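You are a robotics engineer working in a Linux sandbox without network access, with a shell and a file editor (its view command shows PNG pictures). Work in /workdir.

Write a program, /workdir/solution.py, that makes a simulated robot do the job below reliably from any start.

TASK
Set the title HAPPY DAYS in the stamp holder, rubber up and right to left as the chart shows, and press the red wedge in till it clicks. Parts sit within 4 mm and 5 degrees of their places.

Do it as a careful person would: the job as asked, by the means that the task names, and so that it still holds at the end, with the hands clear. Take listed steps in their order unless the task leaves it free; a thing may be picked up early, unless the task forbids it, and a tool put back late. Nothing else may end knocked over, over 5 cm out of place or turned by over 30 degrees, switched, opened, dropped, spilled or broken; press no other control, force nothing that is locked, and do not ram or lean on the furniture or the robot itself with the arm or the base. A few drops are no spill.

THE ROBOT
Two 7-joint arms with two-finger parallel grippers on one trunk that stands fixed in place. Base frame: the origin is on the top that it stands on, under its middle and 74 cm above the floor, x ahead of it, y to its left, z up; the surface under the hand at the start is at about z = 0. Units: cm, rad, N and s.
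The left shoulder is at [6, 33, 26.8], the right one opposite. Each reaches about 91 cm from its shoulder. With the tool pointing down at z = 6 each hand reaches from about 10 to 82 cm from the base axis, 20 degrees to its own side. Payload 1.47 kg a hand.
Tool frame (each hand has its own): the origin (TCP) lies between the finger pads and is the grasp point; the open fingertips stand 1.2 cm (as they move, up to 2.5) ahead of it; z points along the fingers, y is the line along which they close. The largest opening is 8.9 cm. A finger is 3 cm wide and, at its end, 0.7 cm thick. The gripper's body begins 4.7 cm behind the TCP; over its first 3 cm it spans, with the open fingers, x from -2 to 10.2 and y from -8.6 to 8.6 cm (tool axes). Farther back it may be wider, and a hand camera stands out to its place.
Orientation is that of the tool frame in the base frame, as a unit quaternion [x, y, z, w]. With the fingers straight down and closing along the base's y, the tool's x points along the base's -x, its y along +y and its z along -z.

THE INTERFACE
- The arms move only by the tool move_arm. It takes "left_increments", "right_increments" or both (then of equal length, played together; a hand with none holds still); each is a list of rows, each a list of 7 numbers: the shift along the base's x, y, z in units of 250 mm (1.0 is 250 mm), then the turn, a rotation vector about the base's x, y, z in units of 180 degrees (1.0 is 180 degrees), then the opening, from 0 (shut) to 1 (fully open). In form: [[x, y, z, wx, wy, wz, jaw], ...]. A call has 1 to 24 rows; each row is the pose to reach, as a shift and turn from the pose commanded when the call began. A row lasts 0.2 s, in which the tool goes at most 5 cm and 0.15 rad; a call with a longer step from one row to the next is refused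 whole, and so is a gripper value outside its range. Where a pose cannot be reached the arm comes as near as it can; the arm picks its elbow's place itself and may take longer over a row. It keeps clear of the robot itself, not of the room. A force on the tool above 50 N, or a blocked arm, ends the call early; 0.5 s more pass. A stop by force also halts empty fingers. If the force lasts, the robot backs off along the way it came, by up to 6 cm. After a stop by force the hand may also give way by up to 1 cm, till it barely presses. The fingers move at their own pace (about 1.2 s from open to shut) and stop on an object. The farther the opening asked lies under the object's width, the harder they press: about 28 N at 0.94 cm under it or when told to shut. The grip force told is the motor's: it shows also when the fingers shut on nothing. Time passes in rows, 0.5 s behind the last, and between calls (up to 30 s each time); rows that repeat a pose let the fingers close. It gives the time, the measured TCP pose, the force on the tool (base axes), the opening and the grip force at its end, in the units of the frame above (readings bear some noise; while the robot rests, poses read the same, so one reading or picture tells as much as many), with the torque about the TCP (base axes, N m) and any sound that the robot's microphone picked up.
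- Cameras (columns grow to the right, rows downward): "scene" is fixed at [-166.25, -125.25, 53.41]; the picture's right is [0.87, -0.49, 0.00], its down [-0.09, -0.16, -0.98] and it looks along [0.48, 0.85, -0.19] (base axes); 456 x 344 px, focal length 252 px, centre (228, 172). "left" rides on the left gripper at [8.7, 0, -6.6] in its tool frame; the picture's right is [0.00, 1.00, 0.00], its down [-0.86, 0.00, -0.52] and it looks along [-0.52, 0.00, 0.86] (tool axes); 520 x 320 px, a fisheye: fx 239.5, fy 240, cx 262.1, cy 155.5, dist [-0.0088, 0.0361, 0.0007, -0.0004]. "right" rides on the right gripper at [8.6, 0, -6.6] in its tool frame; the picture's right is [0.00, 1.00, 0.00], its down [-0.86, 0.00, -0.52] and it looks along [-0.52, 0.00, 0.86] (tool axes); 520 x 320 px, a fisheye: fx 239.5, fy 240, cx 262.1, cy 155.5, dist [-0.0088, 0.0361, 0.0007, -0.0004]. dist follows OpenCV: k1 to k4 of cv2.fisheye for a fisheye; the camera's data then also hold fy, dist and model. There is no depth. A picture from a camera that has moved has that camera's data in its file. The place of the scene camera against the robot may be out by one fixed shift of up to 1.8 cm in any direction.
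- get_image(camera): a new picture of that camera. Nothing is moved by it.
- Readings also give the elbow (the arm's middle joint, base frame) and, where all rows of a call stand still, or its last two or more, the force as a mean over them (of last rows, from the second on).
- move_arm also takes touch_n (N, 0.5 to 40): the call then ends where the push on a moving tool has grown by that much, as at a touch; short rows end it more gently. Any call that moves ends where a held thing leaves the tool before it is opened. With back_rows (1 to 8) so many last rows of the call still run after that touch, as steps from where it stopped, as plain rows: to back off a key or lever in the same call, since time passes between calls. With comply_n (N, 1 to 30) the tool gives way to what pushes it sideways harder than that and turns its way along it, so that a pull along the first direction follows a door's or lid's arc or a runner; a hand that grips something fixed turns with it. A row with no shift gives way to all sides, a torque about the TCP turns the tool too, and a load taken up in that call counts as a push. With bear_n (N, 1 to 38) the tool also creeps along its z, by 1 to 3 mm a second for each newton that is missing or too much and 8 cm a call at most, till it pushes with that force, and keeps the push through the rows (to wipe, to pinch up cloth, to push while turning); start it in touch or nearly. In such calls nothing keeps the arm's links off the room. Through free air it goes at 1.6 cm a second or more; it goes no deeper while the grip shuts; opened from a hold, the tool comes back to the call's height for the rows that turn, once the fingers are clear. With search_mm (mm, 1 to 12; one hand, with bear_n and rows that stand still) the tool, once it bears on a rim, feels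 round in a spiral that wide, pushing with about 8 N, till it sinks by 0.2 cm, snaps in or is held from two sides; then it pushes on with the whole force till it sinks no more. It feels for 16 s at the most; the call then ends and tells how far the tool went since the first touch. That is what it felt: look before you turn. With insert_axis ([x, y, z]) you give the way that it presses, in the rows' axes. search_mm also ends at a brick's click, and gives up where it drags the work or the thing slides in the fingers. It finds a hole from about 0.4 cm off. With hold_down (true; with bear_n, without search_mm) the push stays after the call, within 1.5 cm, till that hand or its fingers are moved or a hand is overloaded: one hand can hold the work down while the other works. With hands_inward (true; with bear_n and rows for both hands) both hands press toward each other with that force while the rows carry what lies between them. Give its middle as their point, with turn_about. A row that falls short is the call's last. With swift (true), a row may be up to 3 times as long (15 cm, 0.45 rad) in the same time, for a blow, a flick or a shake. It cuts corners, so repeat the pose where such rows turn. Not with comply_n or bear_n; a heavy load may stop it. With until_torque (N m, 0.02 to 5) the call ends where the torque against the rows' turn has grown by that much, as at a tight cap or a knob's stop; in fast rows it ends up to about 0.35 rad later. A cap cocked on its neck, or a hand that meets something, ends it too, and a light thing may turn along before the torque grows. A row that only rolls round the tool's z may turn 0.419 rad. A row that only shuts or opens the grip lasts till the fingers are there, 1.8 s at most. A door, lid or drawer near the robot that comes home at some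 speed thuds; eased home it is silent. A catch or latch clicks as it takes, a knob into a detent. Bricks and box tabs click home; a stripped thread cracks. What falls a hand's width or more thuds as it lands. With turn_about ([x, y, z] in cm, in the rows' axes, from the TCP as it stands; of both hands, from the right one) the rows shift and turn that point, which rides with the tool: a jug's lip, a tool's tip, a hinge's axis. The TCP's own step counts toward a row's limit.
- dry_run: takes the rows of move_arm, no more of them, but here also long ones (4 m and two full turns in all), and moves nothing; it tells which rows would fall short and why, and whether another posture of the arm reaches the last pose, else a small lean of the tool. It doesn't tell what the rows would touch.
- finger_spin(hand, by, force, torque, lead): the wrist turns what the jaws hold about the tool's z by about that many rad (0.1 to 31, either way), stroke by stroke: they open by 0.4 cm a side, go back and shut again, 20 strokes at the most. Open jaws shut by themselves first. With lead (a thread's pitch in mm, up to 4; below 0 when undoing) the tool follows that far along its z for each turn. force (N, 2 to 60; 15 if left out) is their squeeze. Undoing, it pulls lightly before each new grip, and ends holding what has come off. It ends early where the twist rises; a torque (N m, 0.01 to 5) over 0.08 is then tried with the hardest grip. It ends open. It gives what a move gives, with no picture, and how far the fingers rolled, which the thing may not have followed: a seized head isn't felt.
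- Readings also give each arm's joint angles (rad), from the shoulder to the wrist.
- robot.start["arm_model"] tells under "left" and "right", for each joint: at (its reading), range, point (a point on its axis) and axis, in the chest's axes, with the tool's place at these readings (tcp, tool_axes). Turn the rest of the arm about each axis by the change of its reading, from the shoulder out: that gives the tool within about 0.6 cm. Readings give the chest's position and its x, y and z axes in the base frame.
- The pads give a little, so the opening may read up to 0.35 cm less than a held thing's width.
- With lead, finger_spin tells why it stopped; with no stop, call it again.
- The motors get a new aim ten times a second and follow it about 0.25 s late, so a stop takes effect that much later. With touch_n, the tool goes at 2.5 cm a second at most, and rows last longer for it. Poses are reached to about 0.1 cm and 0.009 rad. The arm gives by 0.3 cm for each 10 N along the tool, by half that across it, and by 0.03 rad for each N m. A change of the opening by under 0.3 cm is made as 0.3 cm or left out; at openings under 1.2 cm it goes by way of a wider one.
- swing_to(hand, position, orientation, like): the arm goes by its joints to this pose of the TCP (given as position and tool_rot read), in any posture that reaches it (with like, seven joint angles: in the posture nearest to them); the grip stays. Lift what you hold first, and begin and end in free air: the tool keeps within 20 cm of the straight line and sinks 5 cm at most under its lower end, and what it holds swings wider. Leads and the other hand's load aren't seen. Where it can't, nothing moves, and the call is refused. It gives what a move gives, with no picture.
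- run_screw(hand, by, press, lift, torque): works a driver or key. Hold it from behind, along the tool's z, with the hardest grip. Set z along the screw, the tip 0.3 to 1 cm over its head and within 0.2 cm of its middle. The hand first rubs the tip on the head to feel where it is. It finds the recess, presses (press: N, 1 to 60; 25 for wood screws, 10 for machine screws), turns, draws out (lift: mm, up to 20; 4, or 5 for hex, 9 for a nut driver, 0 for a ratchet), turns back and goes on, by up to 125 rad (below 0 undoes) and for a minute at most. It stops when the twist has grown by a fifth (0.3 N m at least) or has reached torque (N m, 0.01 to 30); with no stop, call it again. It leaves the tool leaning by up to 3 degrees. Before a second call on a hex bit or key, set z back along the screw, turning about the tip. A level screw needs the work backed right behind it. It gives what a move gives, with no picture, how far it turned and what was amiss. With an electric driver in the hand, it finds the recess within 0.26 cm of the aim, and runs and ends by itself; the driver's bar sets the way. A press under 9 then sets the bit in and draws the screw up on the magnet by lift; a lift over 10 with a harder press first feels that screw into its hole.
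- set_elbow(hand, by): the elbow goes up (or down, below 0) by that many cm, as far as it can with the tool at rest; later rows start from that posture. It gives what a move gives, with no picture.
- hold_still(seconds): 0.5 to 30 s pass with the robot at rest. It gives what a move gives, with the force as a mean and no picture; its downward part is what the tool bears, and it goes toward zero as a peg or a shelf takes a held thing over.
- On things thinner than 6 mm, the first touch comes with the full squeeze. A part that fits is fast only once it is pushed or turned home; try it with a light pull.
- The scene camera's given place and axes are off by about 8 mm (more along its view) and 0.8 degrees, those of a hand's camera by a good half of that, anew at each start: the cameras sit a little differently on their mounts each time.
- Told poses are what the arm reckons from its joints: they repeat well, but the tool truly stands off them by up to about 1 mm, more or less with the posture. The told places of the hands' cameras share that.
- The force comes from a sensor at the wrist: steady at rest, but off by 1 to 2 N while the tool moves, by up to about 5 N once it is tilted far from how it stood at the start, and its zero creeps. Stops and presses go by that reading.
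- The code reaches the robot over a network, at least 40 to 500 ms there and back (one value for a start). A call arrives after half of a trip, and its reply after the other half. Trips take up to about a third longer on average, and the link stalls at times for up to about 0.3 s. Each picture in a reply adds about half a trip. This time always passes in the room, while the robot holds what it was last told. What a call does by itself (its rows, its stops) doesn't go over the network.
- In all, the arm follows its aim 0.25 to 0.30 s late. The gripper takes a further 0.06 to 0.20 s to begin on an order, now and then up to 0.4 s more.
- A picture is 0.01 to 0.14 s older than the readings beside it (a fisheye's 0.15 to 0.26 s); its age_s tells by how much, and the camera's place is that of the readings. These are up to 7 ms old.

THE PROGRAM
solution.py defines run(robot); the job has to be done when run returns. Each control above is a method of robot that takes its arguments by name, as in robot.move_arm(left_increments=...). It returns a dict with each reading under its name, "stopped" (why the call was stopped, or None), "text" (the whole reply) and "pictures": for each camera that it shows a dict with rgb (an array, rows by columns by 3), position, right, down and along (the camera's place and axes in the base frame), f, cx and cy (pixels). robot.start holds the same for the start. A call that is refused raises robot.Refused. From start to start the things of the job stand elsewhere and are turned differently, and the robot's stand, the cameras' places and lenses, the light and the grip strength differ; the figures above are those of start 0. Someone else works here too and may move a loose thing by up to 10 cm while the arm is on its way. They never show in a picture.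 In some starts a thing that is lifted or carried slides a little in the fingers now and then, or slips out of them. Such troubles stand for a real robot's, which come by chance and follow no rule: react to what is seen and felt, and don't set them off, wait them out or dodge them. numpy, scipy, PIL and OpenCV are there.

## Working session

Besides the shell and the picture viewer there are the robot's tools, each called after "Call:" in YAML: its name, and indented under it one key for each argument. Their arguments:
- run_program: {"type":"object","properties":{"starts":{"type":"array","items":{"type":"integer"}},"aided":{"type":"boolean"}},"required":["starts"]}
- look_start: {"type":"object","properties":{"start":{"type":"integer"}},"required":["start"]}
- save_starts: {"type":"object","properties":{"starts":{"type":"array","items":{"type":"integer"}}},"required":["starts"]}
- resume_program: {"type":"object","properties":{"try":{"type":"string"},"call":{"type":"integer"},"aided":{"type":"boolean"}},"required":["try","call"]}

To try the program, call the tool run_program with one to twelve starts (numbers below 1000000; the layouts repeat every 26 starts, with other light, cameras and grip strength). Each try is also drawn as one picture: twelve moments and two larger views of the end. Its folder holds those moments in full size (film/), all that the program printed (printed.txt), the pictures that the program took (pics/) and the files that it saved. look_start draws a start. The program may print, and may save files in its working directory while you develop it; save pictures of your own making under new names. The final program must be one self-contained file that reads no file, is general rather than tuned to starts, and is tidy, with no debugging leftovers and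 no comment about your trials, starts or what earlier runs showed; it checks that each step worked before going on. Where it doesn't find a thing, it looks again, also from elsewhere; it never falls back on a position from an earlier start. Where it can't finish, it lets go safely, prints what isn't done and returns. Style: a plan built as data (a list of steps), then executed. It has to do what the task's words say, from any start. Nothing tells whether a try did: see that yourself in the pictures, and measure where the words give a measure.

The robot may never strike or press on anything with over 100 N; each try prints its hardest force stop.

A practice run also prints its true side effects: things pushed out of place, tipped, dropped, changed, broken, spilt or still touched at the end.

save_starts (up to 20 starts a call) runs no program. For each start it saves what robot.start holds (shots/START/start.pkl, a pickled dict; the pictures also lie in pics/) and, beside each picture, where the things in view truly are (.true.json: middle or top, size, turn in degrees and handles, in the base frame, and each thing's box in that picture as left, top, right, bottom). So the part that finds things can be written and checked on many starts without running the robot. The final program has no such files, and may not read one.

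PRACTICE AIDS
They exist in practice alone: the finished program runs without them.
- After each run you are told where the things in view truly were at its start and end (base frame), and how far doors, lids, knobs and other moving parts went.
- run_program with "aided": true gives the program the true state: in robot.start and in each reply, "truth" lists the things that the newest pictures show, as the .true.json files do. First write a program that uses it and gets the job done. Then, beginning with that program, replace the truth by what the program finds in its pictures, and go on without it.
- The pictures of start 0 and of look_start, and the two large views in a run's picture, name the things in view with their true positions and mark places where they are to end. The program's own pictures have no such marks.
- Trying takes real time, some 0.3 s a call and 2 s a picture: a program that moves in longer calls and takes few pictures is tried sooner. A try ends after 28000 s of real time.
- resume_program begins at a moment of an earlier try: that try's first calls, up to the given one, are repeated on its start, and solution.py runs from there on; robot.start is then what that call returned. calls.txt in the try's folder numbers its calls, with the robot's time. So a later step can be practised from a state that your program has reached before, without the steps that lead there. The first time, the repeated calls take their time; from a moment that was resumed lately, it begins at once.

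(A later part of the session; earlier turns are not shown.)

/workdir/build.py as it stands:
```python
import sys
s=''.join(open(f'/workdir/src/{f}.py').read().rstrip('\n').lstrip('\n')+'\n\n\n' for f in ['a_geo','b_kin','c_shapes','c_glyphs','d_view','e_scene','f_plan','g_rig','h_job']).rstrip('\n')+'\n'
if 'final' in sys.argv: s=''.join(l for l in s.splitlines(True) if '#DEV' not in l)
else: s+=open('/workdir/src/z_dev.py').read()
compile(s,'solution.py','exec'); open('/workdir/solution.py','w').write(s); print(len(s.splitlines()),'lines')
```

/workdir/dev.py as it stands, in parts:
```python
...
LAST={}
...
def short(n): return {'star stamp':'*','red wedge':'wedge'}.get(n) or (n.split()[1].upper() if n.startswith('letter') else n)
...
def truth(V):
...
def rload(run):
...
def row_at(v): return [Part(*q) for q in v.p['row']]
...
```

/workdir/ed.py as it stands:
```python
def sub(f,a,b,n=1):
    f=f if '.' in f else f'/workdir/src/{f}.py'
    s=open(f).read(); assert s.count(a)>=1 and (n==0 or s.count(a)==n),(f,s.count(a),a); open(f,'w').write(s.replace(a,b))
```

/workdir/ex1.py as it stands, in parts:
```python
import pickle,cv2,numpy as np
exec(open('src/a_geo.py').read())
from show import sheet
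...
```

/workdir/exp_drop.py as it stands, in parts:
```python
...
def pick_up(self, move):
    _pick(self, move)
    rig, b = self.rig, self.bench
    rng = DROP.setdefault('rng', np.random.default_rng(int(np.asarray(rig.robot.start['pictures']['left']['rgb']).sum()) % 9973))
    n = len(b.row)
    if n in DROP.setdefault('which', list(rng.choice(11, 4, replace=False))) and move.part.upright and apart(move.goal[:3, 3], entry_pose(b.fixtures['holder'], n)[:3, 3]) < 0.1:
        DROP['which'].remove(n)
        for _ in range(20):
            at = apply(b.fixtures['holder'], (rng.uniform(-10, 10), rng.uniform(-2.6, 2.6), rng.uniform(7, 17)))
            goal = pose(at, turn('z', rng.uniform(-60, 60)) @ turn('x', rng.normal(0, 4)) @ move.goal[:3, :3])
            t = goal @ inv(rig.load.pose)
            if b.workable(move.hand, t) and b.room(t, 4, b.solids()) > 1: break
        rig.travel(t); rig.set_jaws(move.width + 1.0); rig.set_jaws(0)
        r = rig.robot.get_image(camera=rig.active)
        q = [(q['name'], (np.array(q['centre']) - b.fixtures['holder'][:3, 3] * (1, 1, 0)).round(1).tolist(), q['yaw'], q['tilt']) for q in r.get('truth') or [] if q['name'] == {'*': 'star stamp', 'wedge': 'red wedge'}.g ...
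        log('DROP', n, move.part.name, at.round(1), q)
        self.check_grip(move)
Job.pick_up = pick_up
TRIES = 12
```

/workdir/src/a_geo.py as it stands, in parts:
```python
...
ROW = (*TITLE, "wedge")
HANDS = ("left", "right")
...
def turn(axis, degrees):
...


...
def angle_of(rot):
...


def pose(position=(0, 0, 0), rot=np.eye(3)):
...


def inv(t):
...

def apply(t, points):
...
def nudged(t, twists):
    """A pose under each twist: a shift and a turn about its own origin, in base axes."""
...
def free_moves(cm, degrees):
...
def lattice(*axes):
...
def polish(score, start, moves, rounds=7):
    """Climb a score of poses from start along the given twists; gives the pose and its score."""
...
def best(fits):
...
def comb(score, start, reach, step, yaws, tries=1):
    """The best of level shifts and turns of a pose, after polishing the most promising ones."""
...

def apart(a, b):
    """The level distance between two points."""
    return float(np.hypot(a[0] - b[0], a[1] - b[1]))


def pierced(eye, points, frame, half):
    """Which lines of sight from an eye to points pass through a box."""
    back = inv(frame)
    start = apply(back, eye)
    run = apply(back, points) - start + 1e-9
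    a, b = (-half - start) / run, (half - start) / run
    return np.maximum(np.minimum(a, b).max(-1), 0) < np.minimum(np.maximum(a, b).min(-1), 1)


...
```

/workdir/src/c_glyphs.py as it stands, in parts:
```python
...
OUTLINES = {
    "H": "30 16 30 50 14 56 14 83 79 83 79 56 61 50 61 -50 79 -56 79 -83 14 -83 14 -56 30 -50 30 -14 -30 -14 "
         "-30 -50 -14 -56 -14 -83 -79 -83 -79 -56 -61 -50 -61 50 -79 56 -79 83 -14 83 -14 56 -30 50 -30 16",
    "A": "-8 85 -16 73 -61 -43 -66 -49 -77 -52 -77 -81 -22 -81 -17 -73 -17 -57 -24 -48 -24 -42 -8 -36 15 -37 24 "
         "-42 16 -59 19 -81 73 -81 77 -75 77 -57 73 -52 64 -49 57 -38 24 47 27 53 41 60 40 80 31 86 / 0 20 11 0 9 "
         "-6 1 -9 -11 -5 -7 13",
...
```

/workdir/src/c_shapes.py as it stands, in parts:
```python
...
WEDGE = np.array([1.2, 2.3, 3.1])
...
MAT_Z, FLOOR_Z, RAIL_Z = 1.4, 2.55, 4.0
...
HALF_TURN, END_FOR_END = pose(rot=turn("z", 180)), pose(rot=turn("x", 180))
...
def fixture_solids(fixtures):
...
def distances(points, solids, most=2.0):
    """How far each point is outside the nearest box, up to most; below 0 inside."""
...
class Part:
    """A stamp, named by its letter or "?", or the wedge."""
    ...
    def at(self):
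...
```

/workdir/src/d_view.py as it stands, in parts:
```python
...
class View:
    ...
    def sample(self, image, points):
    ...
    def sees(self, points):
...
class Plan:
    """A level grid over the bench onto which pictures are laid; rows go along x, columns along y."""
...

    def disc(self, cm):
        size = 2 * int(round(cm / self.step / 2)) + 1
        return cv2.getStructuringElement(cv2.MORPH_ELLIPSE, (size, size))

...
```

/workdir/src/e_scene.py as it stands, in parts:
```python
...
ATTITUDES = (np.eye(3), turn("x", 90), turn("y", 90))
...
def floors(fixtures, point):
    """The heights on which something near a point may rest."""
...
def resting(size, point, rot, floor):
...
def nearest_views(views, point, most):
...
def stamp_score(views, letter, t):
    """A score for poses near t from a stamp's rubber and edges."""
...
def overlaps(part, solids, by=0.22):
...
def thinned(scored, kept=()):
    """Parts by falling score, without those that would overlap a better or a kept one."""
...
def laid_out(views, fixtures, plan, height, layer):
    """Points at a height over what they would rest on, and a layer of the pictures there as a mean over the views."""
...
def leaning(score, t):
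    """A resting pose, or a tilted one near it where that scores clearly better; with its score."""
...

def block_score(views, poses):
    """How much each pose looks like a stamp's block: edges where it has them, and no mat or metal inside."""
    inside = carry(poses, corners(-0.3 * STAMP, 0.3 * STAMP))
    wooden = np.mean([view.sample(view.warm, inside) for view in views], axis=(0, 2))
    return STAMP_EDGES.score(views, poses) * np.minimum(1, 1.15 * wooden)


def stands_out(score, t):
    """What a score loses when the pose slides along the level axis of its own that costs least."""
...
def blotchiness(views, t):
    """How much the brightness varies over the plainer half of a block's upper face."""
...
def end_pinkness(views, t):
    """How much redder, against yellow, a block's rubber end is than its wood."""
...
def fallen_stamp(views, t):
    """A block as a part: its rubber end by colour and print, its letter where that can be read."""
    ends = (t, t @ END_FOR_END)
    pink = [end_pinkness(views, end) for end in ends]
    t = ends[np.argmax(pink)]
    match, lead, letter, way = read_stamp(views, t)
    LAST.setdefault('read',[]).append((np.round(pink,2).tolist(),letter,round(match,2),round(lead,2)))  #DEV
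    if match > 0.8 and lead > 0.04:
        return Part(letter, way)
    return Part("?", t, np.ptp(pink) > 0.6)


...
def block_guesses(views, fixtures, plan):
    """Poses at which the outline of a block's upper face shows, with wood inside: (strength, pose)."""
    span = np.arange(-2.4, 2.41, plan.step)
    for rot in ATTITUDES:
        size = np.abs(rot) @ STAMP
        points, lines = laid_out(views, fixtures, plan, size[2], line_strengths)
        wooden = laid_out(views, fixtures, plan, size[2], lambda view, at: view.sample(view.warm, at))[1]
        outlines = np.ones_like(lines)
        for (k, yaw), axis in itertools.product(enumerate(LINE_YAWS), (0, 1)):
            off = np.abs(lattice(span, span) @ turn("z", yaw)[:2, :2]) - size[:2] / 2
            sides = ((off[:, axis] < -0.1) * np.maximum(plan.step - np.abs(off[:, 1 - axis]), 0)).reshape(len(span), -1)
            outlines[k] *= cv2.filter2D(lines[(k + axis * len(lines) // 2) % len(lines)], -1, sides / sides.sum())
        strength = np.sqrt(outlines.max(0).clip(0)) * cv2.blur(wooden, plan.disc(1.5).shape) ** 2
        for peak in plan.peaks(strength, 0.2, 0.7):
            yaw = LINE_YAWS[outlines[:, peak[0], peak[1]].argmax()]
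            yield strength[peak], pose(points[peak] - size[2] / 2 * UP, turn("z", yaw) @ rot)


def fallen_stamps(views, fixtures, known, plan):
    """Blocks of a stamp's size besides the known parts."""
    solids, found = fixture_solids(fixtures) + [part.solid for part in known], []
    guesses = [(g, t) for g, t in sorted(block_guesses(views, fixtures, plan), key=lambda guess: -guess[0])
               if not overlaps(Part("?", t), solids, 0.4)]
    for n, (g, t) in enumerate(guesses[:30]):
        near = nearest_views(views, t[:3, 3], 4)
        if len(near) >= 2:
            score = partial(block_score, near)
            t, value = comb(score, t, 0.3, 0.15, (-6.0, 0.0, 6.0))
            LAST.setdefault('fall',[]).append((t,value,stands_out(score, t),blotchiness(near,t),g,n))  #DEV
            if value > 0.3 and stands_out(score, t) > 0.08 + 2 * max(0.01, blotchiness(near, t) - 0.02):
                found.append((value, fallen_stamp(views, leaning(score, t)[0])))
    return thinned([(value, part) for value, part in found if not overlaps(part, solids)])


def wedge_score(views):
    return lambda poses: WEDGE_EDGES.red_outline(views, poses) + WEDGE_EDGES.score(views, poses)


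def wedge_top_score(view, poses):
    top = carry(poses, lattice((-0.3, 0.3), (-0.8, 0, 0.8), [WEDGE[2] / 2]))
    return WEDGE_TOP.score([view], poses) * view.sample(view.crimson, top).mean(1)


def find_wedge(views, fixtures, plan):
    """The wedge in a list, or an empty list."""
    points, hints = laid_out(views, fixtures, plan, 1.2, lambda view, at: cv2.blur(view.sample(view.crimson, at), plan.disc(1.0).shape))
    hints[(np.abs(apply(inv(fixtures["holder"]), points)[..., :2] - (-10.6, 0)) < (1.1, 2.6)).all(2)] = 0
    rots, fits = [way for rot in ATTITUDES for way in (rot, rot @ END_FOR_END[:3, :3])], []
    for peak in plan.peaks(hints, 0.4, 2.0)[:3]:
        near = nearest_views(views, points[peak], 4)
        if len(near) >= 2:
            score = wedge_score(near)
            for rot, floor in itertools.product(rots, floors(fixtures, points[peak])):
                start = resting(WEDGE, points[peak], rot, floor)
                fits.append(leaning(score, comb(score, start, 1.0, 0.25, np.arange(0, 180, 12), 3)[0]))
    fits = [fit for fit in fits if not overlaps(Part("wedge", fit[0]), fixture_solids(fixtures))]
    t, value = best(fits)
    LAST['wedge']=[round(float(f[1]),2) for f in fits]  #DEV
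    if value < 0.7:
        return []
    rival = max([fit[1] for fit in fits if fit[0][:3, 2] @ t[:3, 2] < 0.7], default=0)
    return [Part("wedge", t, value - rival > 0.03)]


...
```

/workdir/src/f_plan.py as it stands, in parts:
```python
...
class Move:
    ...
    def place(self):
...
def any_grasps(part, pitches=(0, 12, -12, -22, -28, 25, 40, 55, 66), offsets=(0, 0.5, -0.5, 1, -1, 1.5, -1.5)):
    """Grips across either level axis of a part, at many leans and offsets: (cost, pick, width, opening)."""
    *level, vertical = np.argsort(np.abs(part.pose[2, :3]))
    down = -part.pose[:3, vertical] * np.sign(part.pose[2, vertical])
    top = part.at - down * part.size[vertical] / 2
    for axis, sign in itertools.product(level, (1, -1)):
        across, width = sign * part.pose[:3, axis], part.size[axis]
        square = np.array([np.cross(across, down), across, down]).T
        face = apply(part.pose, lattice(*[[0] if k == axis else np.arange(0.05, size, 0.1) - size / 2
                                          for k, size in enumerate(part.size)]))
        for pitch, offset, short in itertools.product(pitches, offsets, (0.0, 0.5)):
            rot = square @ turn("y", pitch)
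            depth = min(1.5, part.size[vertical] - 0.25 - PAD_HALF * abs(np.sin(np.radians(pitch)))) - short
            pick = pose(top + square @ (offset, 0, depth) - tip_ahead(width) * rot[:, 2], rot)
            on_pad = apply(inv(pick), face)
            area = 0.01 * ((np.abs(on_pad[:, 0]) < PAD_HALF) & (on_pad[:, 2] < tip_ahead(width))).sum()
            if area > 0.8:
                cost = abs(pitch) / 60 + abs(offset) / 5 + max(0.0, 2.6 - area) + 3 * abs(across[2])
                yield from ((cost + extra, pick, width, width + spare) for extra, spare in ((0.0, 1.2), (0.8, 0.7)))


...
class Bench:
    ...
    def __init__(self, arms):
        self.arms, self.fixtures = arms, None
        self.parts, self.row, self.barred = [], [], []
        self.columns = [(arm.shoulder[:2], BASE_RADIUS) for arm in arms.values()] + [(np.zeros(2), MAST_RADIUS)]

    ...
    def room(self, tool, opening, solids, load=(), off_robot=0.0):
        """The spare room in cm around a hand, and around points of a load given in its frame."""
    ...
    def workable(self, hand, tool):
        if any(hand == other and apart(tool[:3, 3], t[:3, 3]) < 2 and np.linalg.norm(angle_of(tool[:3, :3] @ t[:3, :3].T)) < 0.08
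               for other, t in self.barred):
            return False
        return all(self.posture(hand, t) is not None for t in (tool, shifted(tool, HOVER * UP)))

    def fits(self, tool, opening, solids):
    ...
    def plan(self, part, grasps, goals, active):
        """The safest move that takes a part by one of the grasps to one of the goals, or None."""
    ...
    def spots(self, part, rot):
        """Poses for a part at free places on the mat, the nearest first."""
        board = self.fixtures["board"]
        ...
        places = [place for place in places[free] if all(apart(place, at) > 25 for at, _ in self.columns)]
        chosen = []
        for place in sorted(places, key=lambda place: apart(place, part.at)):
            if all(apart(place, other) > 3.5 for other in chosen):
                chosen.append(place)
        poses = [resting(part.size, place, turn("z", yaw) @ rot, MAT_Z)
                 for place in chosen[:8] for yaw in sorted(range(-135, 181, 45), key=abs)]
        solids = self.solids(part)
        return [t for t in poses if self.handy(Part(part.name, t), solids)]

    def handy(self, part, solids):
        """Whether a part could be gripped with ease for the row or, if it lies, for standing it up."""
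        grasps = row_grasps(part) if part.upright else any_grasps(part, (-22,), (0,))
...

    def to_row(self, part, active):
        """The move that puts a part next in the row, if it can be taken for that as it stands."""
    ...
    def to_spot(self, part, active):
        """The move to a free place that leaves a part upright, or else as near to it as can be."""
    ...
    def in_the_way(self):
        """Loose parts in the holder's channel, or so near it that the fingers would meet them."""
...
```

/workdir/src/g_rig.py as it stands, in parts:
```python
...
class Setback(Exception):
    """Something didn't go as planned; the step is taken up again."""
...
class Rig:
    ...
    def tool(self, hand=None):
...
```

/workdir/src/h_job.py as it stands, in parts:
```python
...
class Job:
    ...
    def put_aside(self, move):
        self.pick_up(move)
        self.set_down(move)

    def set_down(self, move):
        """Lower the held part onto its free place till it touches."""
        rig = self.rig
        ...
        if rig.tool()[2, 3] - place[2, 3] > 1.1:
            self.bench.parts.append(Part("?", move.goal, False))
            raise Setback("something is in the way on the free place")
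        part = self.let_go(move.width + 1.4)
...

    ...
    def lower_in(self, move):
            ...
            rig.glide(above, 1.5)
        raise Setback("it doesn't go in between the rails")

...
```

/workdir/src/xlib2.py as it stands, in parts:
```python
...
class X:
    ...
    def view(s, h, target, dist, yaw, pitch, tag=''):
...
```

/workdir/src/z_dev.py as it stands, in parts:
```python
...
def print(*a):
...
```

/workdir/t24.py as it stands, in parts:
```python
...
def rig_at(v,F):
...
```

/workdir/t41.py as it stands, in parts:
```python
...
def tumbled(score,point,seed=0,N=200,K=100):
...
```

View /workdir/o.png

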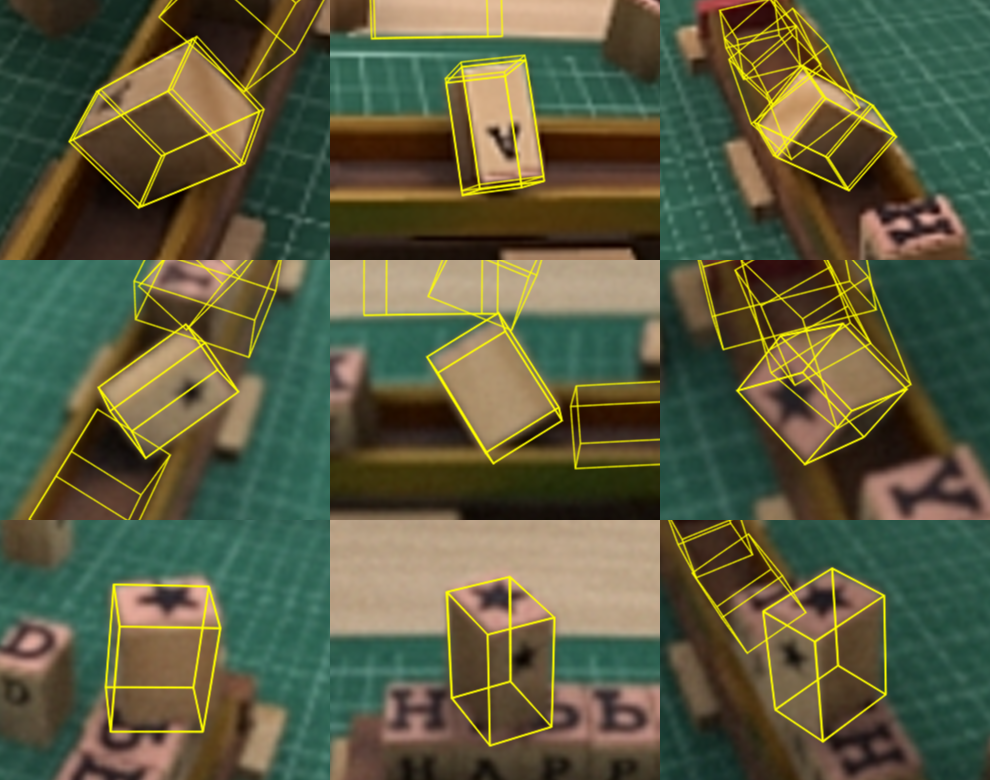

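```bash
cd /workdir && cp -r src src_bak_019 && cat > p1.py <<'E'
from ed import sub
sub('a_geo','''def apart(a, b):''','''def tumbled(score, point):
    """The best pose of any attitude near a point, by ever finer scattering about the best so far."""
    random = np.random.default_rng(0)
    kept = [pose(point, rot) for rot in Rotation.from_quat(random.normal(size=(200, 4))).as_matrix()]
    for spread, keep in ((1.0, 100), (0.5, 40), (0.3, 15), (0.2, 4)):
        swarms = np.array([nudged(t, spread * random.normal(size=(100, 6)) @ free_moves(0.4, 14)) for t in kept])
        values = np.array([score(swarm) for swarm in swarms])
        kept = [swarms[k, values[k].argmax()] for k in np.argsort(-values.max(1))[:keep]]
    return best(polish(score, way, free_moves(0.08, 4), 10) for t in kept for way in (t, t @ END_FOR_END))


def apart(a, b):''')
sub('e_scene','''    pink = [end_pinkness(views, end) for end in ends]
    t = ends''','''    on_end = abs(t[2, 2]) > 0.85
    pink = [end[2, 2] if on_end else end_pinkness(views, end) for end in ends]
    t = ends''')
sub('e_scene','''    return Part("?", t, np.ptp(pink) > 0.6)''','''    return Part("?", t @ END_FOR_END if on_end else t, np.ptp(pink) > 0.6)''')
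s=open('src/e_scene.py').read()
a=s.index('def fallen_stamps('); b=s.index('def wedge_score')
s=s[:a]+'''def lumps(views, holder, solids, layer, radius):
    """The middles of the largest free spaces about the holder that show one colour in every view."""
    axes = np.arange(-14, 14, 0.2), np.arange(-5.5, 5.5, 0.2), np.arange(0, 8, 0.2)
    points = apply(holder, lattice(*axes)).reshape(*map(len, axes), 3)
    seen = np.array([view.sees(points) for view in views])
    filled = (seen & [layer(view, points) > 0.5 for view in views]).sum(0) >= np.maximum(2, 0.85 * seen.sum(0))
    filled &= distances(points.reshape(-1, 3), solids, 0.1).reshape(filled.shape) > 0
    depth = ndimage.gaussian_filter(ndimage.distance_transform_edt(np.pad(filled, 1), 0.2)[1:-1, 1:-1, 1:-1], 1)
    peaks = (depth == ndimage.maximum_filter(depth, 11)) & (depth > radius)
    return points[peaks][np.argsort(-depth[peaks])]


def fallen_stamps(views, fixtures, known, plan):
    """Blocks of a stamp's size besides the known parts: flat anywhere on a plan, or askew on the holder."""
    solids, found = fixture_solids(fixtures) + [part.solid for part in known], []
    flat = [t for _, t in sorted(block_guesses(views, fixtures, plan), key=lambda guess: -guess[0])
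            if not overlaps(Part("?", t), solids, 0.4)][:30]
    askew = [pose(point) for point in lumps(views, fixtures["holder"], solids, warmth, 0.65) if plan.covers(point)][:6]
    for number, t in enumerate(flat + askew):
        near = nearest_views(views, t[:3, 3], 4)
        if len(near) < 2:
            continue
        score = partial(block_score, near)
        t, value = comb(score, t, 0.3, 0.15, (-6.0, 0.0, 6.0)) if number < len(flat) else tumbled(score, t[:3, 3])
        LAST.setdefault('fall',[]).append((t,value,stands_out(score, t),blotchiness(near,t),number>=len(flat),number))  #DEV
        margin = stands_out(score, t)
        if value > 0.3 and margin > 0.1:
            part = fallen_stamp(views, leaning(score, t)[0])
            if margin > 0.04 + 2 * blotchiness(near, t) or part.upright:
                found.append((value if number < len(flat) else value / 1.15, part))
    return thinned([(value, part) for value, part in found if not overlaps(part, solids)])


'''+s[b:]
s=s.replace('''lambda view, at: view.sample(view.warm, at))[1]''','warmth)[1]')
s=s.replace('''def block_score(views, poses):''','''def warmth(view, points):
    return view.sample(view.warm, points)


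def block_score(views, poses):''').replace('[view.sample(view.warm, inside) for view in views]','[warmth(view, inside) for view in views]')
open('src/e_scene.py','w').write(s)
sub('d_view','''    def disc(self, cm):''','''    def covers(self, point):
        return (self.low <= point[:2]).all() and (point[:2] <= self.xy[-1, -1]).all()

    def disc(self, cm):''')
sub('h_job','''        raise Setback("it doesn't go in between the rails")''','''        self.bench.parts.append(Part("?", move.goal, False))
        raise Setback("it doesn't go in between the rails")''')
E
python3 p1.py && cat > t42.py <<'E'
from t24 import *
for run,a in (('019_start41',42),('019_start51',100),('019_start24',47)):
    V,F=rload(run); W=V[a:a+3]; r=rig_at(W[0],F); b=r.bench; b.row=row_at(W[0])
    T=[t for t in truth(W) if short(t['name']) in OUTLINES and t['centre'][2]>4.4]; print([(t['name'],t['centre'],t['tilt']) for t in T])
    c=np.array(T[0]['centre']); t0=time.time()
    P=fallen_stamps(W,F,b.parts+b.row,Plan(c-13,c+13,.2)); print([(p.name,p.at,p.sure,round(p.pose[2,2],2)) for p in P],round(time.time()-t0,1))
    b.parts+=P
    for p in b.in_the_way():
        t0=time.time(); m=b.to_row(p,'left') or b.to_spot(p,'left')
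        print(p.name,m and (m.hand,m.pick[:3,2],m.width,m.goal[:3,3],m.goal[2,:3],m.place[:3,2]),round(time.time()-t0,1))
E
export OMP_NUM_THREADS=1; python3 t42.py
```

```text
[('letter a stamp', [30.2, 5.8, 4.7], 131)]
[('?', array([30.14,  5.72,  4.85]), np.False_, np.float64(-0.67))] 6.5
? ('left', array([-0.68,  0.02, -0.74]), np.float64(1.8), array([24.54, -7.99,  2.6 ]), array([ 0., -1., -0.]), array([-0.,  0., -1.])) 1.1
[('star stamp', [29.9, 6.0, 4.6], 58)]
[('*', array([29.88,  6.  ,  4.63]), True, np.float64(0.53))] 4.5
* None 1.9
[('star stamp', [30.2, 1.2, 7.5], 0)]
[] 6.0
```

```bash
cd /workdir && cat > t43.py <<'E'
from t24 import *
for run,a in (('019_start51',100),('019_start24',47)):
    V,F=rload(run); W=V[a:a+3]; r=rig_at(W[0],F); b=r.bench; b.row=row_at(W[0])
    T=[t for t in truth(W) if short(t['name']) in OUTLINES and t['centre'][2]>4.4]
    c=np.array(T[0]['centre']); LAST.clear()
    P=fallen_stamps(W,F,b.parts+b.row,Plan(c-13,c+13,.2))
    for q in LAST['fall']:
        if q[4]: print(q[0][:3,3],q[0][2,:3],np.round(q[1:4],2))
    print(LAST.get('read'),[(p.name,p.at[1].round(1)) for p in b.row])
    for p in P:
        S=b.solids(); print(p.pose)
        G=sorted([(round(b.room(pick,o,S),2),round(cost,1),w,o,pick[:3,2].round(2).tolist(),pick[:3,0].round(1).tolist(),b.fits(pick,o,S),[b.workable(h,pick) for h in HANDS] if b.room(pick,o,S)>0 else 0) for cost,pick,w,o in any_grasps(p)],key=lambda g:-g[0])
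        print(sum(g[0]>0 for g in G)); [print(g) for g in G[:6]]
E
export OMP_NUM_THREADS=1; python3 t43.py 2>&1 | sed 's/np.float64//g'
```

```text
[29.88  6.    4.63] [0.78 0.34 0.53] [0.58 0.23 0.03]
[30.58  9.98  3.91] [0.92 0.4  0.07] [0.45 0.05 0.08]
[29.37  3.85  8.78] [0.36 0.92 0.17] [0.34 0.08 0.14]
[28.98  6.08  8.43] [-0.91 -0.41  0.09] [0.33 0.1  0.06]
[([0.87, 0.0], '*', 0.96, 0.33), ([-0.39, 0.0], 'H', 0.0, 0.0)] [('H', (-5.9)), ('A', (-4.1)), ('P', (-2.3)), ('P', (-0.5)), ('Y', (1.3))]
[[-0.63  0.41 -0.66 29.88]
 [ 0.   -0.85 -0.53  6.  ]
 [-0.78 -0.34  0.53  4.63]
 [ 0.    0.    0.    1.  ]]
0
((-0.01), (4.1), (2.4), (3.0999999999999996), [-0.06, 0.34, -0.94], [0.9, 0.4, 0.1], False, 0)
((-0.05), (3.5), (2.4), (3.0999999999999996), [-0.29, 0.23, -0.93], [0.9, 0.5, -0.2], False, 0)
((-0.05), (4.4), (2.4), (3.0999999999999996), [0.18, 0.44, -0.88], [0.9, 0.3, 0.3], False, 0)
((-0.07), (4.3), (2.4), (3.0999999999999996), [0.18, 0.44, -0.88], [0.9, 0.3, 0.3], False, 0)
((-0.08), (3.6), (2.4), (3.0999999999999996), [-0.25, 0.25, -0.94], [-0.9, -0.5, 0.1], False, 0)
((-0.12), (3.4), (2.4), (3.0999999999999996), [-0.75, -0.11, -0.65], [0.5, 0.5, -0.7], False, 0)
[30.3   1.3   7.26] [ 0.01 -0.08 -1.  ] [0.39 0.21 0.4 ]
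[30.57  9.75  3.94] [-0.9  -0.43 -0.05] [0.41 0.03 0.12]
[30.55 12.4   3.96] [ 0.9  -0.44 -0.02] [0.44 0.02 0.1 ]
[28.96  6.19  8.73] [-0.38  0.92  0.03] [0.31 0.07 0.11]
[29.21  6.98  8.36] [ 0.82  0.57 -0.05] [0.32 0.03 0.27]
[29.09 12.18  8.01] [-0.26  0.84 -0.48] [0.49 0.03 0.26]
[([-1.0, 1.0], '*', 0.91, 0.27)] [('H', (-0.9)), ('A', (0.9)), ('P', (2.7)), ('P', (4.5)), ('Y', (6.3))]
```

```bash
cd /workdir && cat > p2.py <<'E'
from ed import sub
sub('f_plan','itertools.product(pitches, offsets, (0.0, 0.5))','itertools.product(pitches, offsets, (0.0, 0.45, 0.8))')
sub('e_scene','''    if match > 0.8 and lead > 0.04:
        return Part(letter, way)''','''    if match > 0.8 and lead > 0.04:
        return Part(letter, polish(stamp_score(views, letter, way), way, free_moves(0.08, 3), 10)[0] if on_end else way)''')
sub('f_plan','''        self.parts, self.row, self.barred = [], [], []''','''        self.parts, self.row = [], []
        self.barred, self.left = [], []  # poses that a hand couldn't take, and poses that parts were moved away from''')
s=open('src/f_plan.py').read()
a=s.index('        chosen = []\n'); b=s.index('    def handy')
s=s[:a]+'''        chosen = []
        for place in sorted(places, key=lambda place: apart(place, part.at)):
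            if all(apart(place, other) > np.clip(0.35 * apart(place, chosen[0]), 3.5, 9) for other in chosen):
                chosen.append(place)
        poses = [resting(part.size, place, turn("z", yaw) @ rot, MAT_Z)
                 for place in chosen for yaw in sorted(range(-135, 181, 45), key=abs)]
        solids = self.solids(part)
        return [t for t in poses if not any(alike(t, old, 3.0, 0.4) for old in (part.pose, *self.left))
                and self.handy(Part(part.name, t), solids)]

'''+s[b:]
s=s.replace('''        if any(hand == other and apart(tool[:3, 3], t[:3, 3]) < 2 and np.linalg.norm(angle_of(tool[:3, :3] @ t[:3, :3].T)) < 0.08
               for other, t in self.barred):''','''        if any(hand == other and alike(tool, t, 2.0, 0.08) for other, t in self.barred):''')
open('src/f_plan.py','w').write(s)
sub('a_geo','''def pierced(''','''def alike(a, b, cm, rad):
    """Whether two poses are within a level distance and an angle of each other."""
    return apart(a[:3, 3], b[:3, 3]) < cm and np.linalg.norm(angle_of(a[:3, :3] @ b[:3, :3].T)) < rad


def pierced(''')
sub('h_job','''        self.pick_up(move)
        self.set_down(move)
''','''        self.pick_up(move)
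        self.bench.left.append(move.part.pose)
        self.set_down(move)
''')
E
python3 p2.py; export OMP_NUM_THREADS=1; python3 t42.py 2>&1 | sed 's/np.float64//g'; cat > t44.py <<'E'
from t24 import *
for run,k in (('019_start42',85),('019_start20',96),('019_start19',91)):
    V,F=rload(run)
    for j in range(k,k+6):
        r=rig_at(V[j],F); b=r.bench; b.row=row_at(V[j]); c=[p for p in b.parts if not p.upright and p.name in (ROW[len(b.row)],)]
        if c: break
    p=c[0]
    for n in range(4):
        t0=time.time(); m=b.to_row(p,'left')
        if m: print('  row',m.hand); break
        m=b.to_spot(p,'left'); print(run,p.name,p.at,m and (m.hand,m.goal[:3,3],m.goal[2,:3]),round(time.time()-t0,1)); b.left.append(p.pose); p.pose=m.goal
E
python3 t44.py
```

```text
[('letter a stamp', [30.2, 5.8, 4.7], 131)]
[('?', array([30.14,  5.72,  4.85]), np.False_, (-0.67))] 6.5
? ('left', array([-0.68,  0.02, -0.74]), (1.8), array([24.54, -7.99,  2.6 ]), array([ 0., -1., -0.]), array([-0.,  0., -1.])) 1.3
[('star stamp', [29.9, 6.0, 4.6], 58)]
[('*', array([29.88,  6.  ,  4.63]), True, (0.53))] 4.5
* ('left', array([-0.75, -0.11, -0.65]), (2.4), array([30.51, 25.02,  2.3 ]), array([-1.,  0., -0.]), array([-0.18, -0.11, -0.98])) 1.8
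[('star stamp', [30.2, 1.2, 7.5], 0)]
[('*', array([30.17,  1.19,  7.47]), True, (1.0))] 6.4
* ('left', array([-0.01, -0.02, -1.  ]), (2.4), array([30.51,  8.69,  4.2 ]), array([0., 0., 1.]), array([-0.,  0., -1.])) 0.0
019_start42 Y [ 30.63 -26.94   2.3 ] ('left', array([30.48, 25.11,  3.05]), array([ 0., -0.,  1.])) 0.7
  row left
019_start20 Y [24.48 13.79  2.6 ] ('left', array([24.48, 13.79,  2.6 ]), array([-0.,  1.,  0.])) 1.7
019_start20 Y [24.48 13.79  2.6 ] ('left', array([32.47, 35.79,  3.05]), array([-0.,  0.,  1.])) 0.5
  row left
019_start19 D [28.56 20.1   2.3 ] ('left', array([28.59, 19.97,  2.3 ]), array([ 1., -0.,  0.])) 1.4
019_start19 D [28.59 19.97  2.3 ] ('left', array([32.59, 23.96,  3.05]), array([-0.,  0.,  1.])) 0.4
  row left
```

```bash
cd /workdir && cat > p3.py <<'E'
from ed import sub
sub('f_plan','self.left','self.vacated',0); sub('h_job','bench.left','bench.vacated')
s=open('src/e_scene.py').read()
a=s.index('def find_wedge('); b=s.index('    fits = [fit for fit in fits if not overlaps(Part("wedge"')
s=s[:a]+'''def find_wedge(views, fixtures, plan):
    """The wedge in a list, or an empty list."""
    points, hints = laid_out(views, fixtures, plan, 1.2, lambda view, at: cv2.blur(redness(view, at), plan.disc(1.0).shape))
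    hints[(np.abs(apply(inv(fixtures["holder"]), points)[..., :2] - (-10.6, 0)) < (1.1, 2.6)).all(2)] = 0
    rots, fits = [way for rot in ATTITUDES for way in (rot, rot @ END_FOR_END[:3, :3])], []
    for peak in plan.peaks(hints, 0.4, 2.0)[:3]:
        near = nearest_views(views, points[peak], 4)
        if len(near) >= 2:
            score = wedge_score(near)
            for rot, floor in itertools.product(rots, floors(fixtures, points[peak])):
                start = resting(WEDGE, points[peak], rot, floor)
                fits.append(leaning(score, comb(score, start, 1.0, 0.25, np.arange(0, 180, 12), 3)[0]))
    for point in lumps(views, fixtures, [], plan, redness, 0.35)[:2]:
        near = nearest_views(views, point, 4)
        if len(near) >= 2:
            fits += [(t, value / 1.15) for t, value in tumbled(wedge_score(near), point)]
            LAST['askew']=(point,fits[-8:])  #DEV
'''+s[b:]
s=s.replace('view.sample(view.crimson, top)','redness(view, top)').replace('''def wedge_score(views):''','''def redness(view, points):
    return view.sample(view.crimson, points)


def wedge_score(views):''')
a=s.index('def lumps('); b=s.index('def fallen_stamps')
s=s[:a]+'''def lumps(views, fixtures, known, plan, colour, radius):
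    """The middles of unexplained spaces about the holder that show a colour in every view, the largest first."""
    axes = np.arange(-14, 14, 0.2), np.arange(-5.5, 5.5, 0.2), np.arange(0, 8, 0.2)
    points = apply(fixtures["holder"], lattice(*axes))
    free = distances(points, fixture_solids(fixtures) + [part.solid for part in known], 0.1) > 0
    points = points.reshape(*map(len, axes), 3)
    seen = np.array([view.sees(points) for view in views])
    votes = (seen & [colour(view, points) > 0.5 for view in views]).sum(0)
    filled = np.pad((votes >= np.maximum(2, 0.85 * seen.sum(0))) & free.reshape(votes.shape), 1)
    depth = ndimage.gaussian_filter(ndimage.distance_transform_edt(filled, 0.2), 1)[1:-1, 1:-1, 1:-1]
    peaks = (depth == ndimage.maximum_filter(depth, 11)) & (depth > radius)
    return list(filter(plan.covers, points[peaks][np.argsort(-depth[peaks])]))


'''+s[b:]
s=s.replace('''[pose(point) for point in lumps(views, fixtures["holder"], solids, warmth, 0.65) if plan.covers(point)][:6]''','''[pose(point) for point in lumps(views, fixtures, known, plan, warmth, 0.65)[:6]]''')
s=s.replace('''else tumbled(score, t[:3, 3])''','''else best(tumbled(score, t[:3, 3]))''')
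open('src/e_scene.py','w').write(s)
s=open('src/a_geo.py').read()
a=s.index('def tumbled('); b=s.index('def apart(')
f=s[a:b].replace('"""The best pose of any attitude near a point, by ever finer scattering about the best so far."""','"""Fits (pose, score) of any attitude near a point, by ever finer scattering about the best so far."""').replace('return best(polish(score, way, free_moves(0.08, 4), 10) for t in kept for way in (t, t @ END_FOR_END))','return [polish(score, way, free_moves(0.08, 4), 10) for t in kept for way in (t, t @ END_FOR_END)]')
open('src/a_geo.py','w').write(s[:a]+s[b:])
sub('e_scene','def warmth(',f+'def warmth(')
E
python3 p3.py; cat t30.py; export OMP_NUM_THREADS=1; (time python3 t27.py 018 019) 2>&1 | cut -c1-6000
```

```text
from dev import *
for run in [d[5:] for a in sys.argv[1:] for d in sorted(glob.glob(f'runs/{a}*'))]:
    S,F=view_sets(run); out=[]
    for V in S:
        T=[t for t in truth(V) if t['name']=='red wedge']
        if not T: continue
        c=np.array(T[0]['centre']); v=V[0]; d=v.camera[:3,2]
        if V[0].tag!='overview' and apart(v.eye+d*(2-v.eye[2])/d[2],c)>12: continue
        w=find_wedge(V,F,Plan(c-6,c+6,.2))
        if not w: out.append(f'{len(V)}:MISS'); continue
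        w=w[0]; s=sorted(LAST['wedge'])[::-1]+[0]
        out.append(f"{len(V)}:{np.linalg.norm(w.at-c):.2f},{np.degrees(np.arccos(w.pose[2,2].clip(-1,1)))-T[0]['tilt']:.0f},{'S' if w.sure else 'u'},{s[0]:.2f}/{s[1]:.2f}")
    V,F=rload(run); o2=[]
    for k in range(len(V)):
        p=V.S[k]; T=[t for t in p['truth'] or [] if t['name']=='red wedge' and t['tilt']<9]
        if T and apart(p['tcp'][:3,3],T[0]['centre'])<6 and p['load'] is None and p['tag']!='overview':
            v=V[k]; t=pose(T[0]['centre'],turn('z',T[0]['yaw']))
            t2,val=comb(partial(wedge_top_score,v),t,.45,.15,(-6.,0.,6.)); o2.append(f'{val:.2f}({apart(t2[:3,3],t[:3,3]):.2f})')
        if len(p['row'])==9 and p['tag']=='put_in_row': o2.append('empty %.2f'%comb(partial(wedge_top_score,V[k]),slot_pose(F['holder'],10),.45,.15,(-6.,0.,6.))[1])
    print(run,' '.join(out)); print('    ',' '.join(o2))
Still running in the background as job /tmp/bash_jobs.1000/c1e7eddfefb8 (pid 5798).
```

```bash
tail -n 7 /tmp/bash_jobs.1000/c1e7eddfefb8/stdout | sed 's/0\.\([0-9]\)/.\1/g' | cut -c1-5000
```

```text
s31 11 12 A .41 .16 .02 .0 .0 ?0R | s31 41 3 A .44 .24 .03 .0 .0 ?1R | s31 45 3 A .61 .3 .03 .0 .0 A1R | s32 11 12 Y .47 .19 .03 .0 .0 ?1R | s32 39 2 Y .46 .25 .04 .0 .0 ?1R | s32 43 3 Y .55 .28 .04 .0 .0 Y1R | s18 20 3 H .64 .3 .02 .0 .0 H1R | s18 59 3 D .63 .26 .01 .0 .0 D1R | s18 80 3 Y .63 .33 .04 .0 .0 Y1R | s19 20 3 A .54 .24 .01 .0 .0 ?1F | s19 39 3 A .61 .27 .01 .0 .0 A1F | s19 49 10 A .64 .31 .01 .0 .0 ?0F | s19 49 10 * .48 .2 .01 .0 4.0 *1F | s19 51 2 * .47 .24 .0 .0 .0 *1F | s19 65 3 A .61 .27 .01 .0 .0 ?0R | s19 69 3 A .58 .26 .01 .0 .0 A1F | s19 81 12 A .59 .29 .0 .0 .0 ?0R | s19 81 12 D .5 .2 .03 .0 9.0 ?1F | s19 84 3 A .56 .27 .02 .0 .0 A1F | s19 90 3 D .59 .33 .04 .0 .0 D1F | s19 95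 3 D .59 .33 .04 .0 .0 D1F | s20 20 3 H .56 .31 .04 .0 .0 H1R | s20 50 3 D .56 .27 .04 .0 .0 ?1R | s20 53 3 D .57 .23 .05 .0 .0 D1R | s20 67 3 A .51 .26 .04 .0 .0 A1F | s20 72 3 A .56 .3 .03 .0 .0 A1F | s20 86 3 Y .61 .28 .01 .0 .0 Y1F | s20 91 3 Y .59 .27 .01 .0 .0 Y1F | s20 96 3 Y .57 .26 .02 .0 .0 Y1F | s20 101 3 Y .55 .26 .02 .0 .0 Y1F | s20 106 3 Y .58 .26 .02 .0 .0 Y1F | s20 111 3 Y .59 .28 .01 .0 .0 Y1R | s23 11 12 A .37 .14 .04 .0 6.0 ?0R | s23 11 12 A .4 .17 .03 .0 3.0 ?1R | s23 19 2 H .34 .17 .03 .0 2.0 ?0R | s23 19 2 A .47 .24 .04 .0 .0 ?1R | s23 22 3 A .34 .16 .04 .0 .0 A1R | s23 25 2 H .39 .21 .04 .0 .0 ?0R | s23 28 3 A .56 .27 .04 .0 .0 A1R | s23 32 3 H .59 .29 .05 .0 .0 ?0R | s23 36 3 H .61 .29 .04 .0 .0 H1R | s24 19 3 H .56 .26 .03 .0 .0 ?1R | s24 22 3 H .59 .25 .03 .0 .0 H1R | s41 11 12 A .47 .21 .01 .0 1.0 ?1R | s41 21 3 H .52 .26 .04 .0 .0 ?1R | s41 24 3 A .53 .28 .01 .0 .0 ?1R | s41 27 3 H .65 .31 .05 .0 .0 H1R | s41 48 3 A .6 .28 .01 .0 .0 A1R | s42 11 12 Y .45 .18 .04 .0 1.0 ?1R | s42 35 2 Y .43 .21 .03 .0 .0 ?1R | s42 38 3 A .59 .31 .01 .0 .0 A1F | s42 42 3 Y .58 .29 .04 .0 .0 Y1R | s42 60 3 A .58 .29 .01 .0 .0 A1F | s42 77 10 Y .44 .23 .03 .0 7.0 ?1R | s42 80 3 Y .43 .22 .04 .0 .0 ?1R | s42 84 3 Y .6 .3 .02 .0 .0 Y1R | s42 89 3 Y .58 .28 .02 .0 .0 Y1R | s42 94 3 Y .6 .3 .02 .0 .0 Y1R | s42 99 3 Y .59 .3 .02 .0 .0 Y1R | s42 104 3 Y .59 .28 .02 .0 .0 Y1R | s51 22 3 H .52 .26 .03 .0 .0 H1R | s51 65 10 A .6 .29 .03 .0 .0 A1R | s51 65 10 P .41 .17 .02 .0 9.0 ?1R | s51 68 3 P .42 .2 .01 .0 .0 ?1R | s51 72 3 P .48 .24 .02 .0 .0 ?1R | s51 83 3 P .55 .25 .02 .0 .0 P1F | s51 88 3 P .55 .26 .02 .0 .0 P1F | s51 102 3 * .58 .23 .03 1.0 9.0 *1R | s51 114 12 A .57 .25 .03 .0 .0 ?1R | s51 114 12 * .49 .21 .04 1.0 24.0 *1R | s51 124 10 A .59 .29 .03 .0 .0 ?0R | s51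 124 10 * - MISS | s51 127 3 A .54 .26 .04 .0 .0 A1R | s51 139 12 A .57 .25 .03 .0 .0 A1R | s51 139 12 * .5 .22 .03 1.0 23.0 *1R | s51 149 10 A .61 .3 .03 .0 .0 A1R | s51 149 10 * - MISS | s51 152 3 A .54 .27 .04 .0 .0 A1R | s51 164 12 A .56 .24 .03 .0 .0 ?1R | s51 164 12 * .49 .21 .04 1.0 23.0 *1R | s51 174 10 A .6 .3 .03 .0 .0 A1R | s51 174 10 * - MISS | s51 177 3 A .54 .26 .04 .0 .0 A1R | s51 189 12 A .58 .27 .03 .0 .0 ?1R | s51 189 12 * .49 .21 .03 1.0 25.0 *1R | s51 199 10 A .6 .3 .03 .0 .0 A1R | s51 199 10 * - MISS | s51 202 3 A .55 .27 .04 .0 .0 A1R | s51 214 12 A .57 .25 .03 .0 .0 ?1R | s51 214 12 * .49 .21 .03 1.0 23.0 *1R | s51 224 10 A .6 .28 .03 .0 .0 ?0R | s51 224 10 * - MISS | s51 236 12 A .57 .25 .03 .0 .0 A1R | s51 236 12 * .49 .21 .04 1.0 24.0 *1R | s51 246 10 A .59 .29 .03 .0 .0 ?0R | s51 246 10 * - MISS | s51 258 12 A .55 .24 .03 .0 .0 ?1R | s51 258 12 * .48 .2 .03 1.0 22.0 *1R | s51 268 10 A .6 .29 .04 .0 .0 A1R | s51 268 10 * - MISS
282 false 0 kept
s51 224 10 [-.3, -6.3, 2.8] .56 .17 .19 .0 2.0  | s51 246 10 [-.2, -6.4, 2.8] .56 .17 .19 .0 1.0  | s42 77 10 [-6.3, -6.3, 3.6] .61 .11 .12 1.0 15.0  | s51 174 10 [-.3, -6.3, 2.8] .55 .16 .2 .0 1.0  | s51 268 10 [-.3, -6.4, 2.8] .55 .16 .18 .0 2.0  | s51 124 10 [-.3, -6.4, 2.8] .54 .16 .19 .0 2.0  | s51 149 10 [-.3, -6.3, 2.8] .55 .15 .21 .0 2.0  | s51 199 10 [-.2, -6.4, 2.8] .55 .15 .2 .0 1.0  | s24 81 10 [-7.8, -6.3, 3.2] .55 .13 .13 1.0 13.0  | s24 93 12 [-7.8, -6.5, 2.3] .52 .16 .1 1.0 14.0  | s24 103 10 [-7.9, -6.3, 3.0] .55 .13 .12 1.0 12.0  | s24 137 12 [-7.9, -6.5, 2.1] .53 .15 .1 1.0 14.0  | s24 169 10 [-7.9, -6.3, 3.1] .55 .13 .12 1.0 14.0  | s24 235 10 [-8.0, -6.4, 3.6] .54 .14 .19 1.0 14.0 

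real	11m57.197s
user	22m48.165s
sys	0m9.714s
```

```bash
cd /workdir && export OMP_NUM_THREADS=1; (python3 t30.py 018_start3 019_start18 | grep -v '^  ' & python3 t30.py 018_start1 | grep -v '^  '; wait) | cut -c1-500; sed -i "s/list(rng.choice(11, 4, replace=False))/list(rng.choice(10, 3, replace=False)) + [10, 10]/; s/^TRIES = 12/TRIES = 16/" exp_drop.py; python3 build.py && cat exp_drop.py >> solution.py
```

```text
018_start11 12:0.08,0,S,1.35/1.16 2:0.09,0,S,1.13/0.85 2:0.08,0,S,1.10/0.91 2:0.13,0,S,1.02/0.89
018_start12 12:0.14,0,S,1.40/1.17
018_start14 12:0.08,0,S,1.54/1.21 2:0.05,0,S,1.09/0.83
018_start3 12:0.14,0,S,1.39/1.08
018_start31 12:0.10,0,S,1.32/1.18 2:0.13,0,S,1.21/0.91
018_start32 12:0.13,0,S,1.36/1.23
019_start18 12:0.25,9,S,1.08/0.97 2:0.08,0,S,1.16/0.92 3:0.06,0,S,1.26/1.17 3:0.03,0,S,1.25/1.03 3:0.08,0,S,1.37/0.98
1901 lines
```

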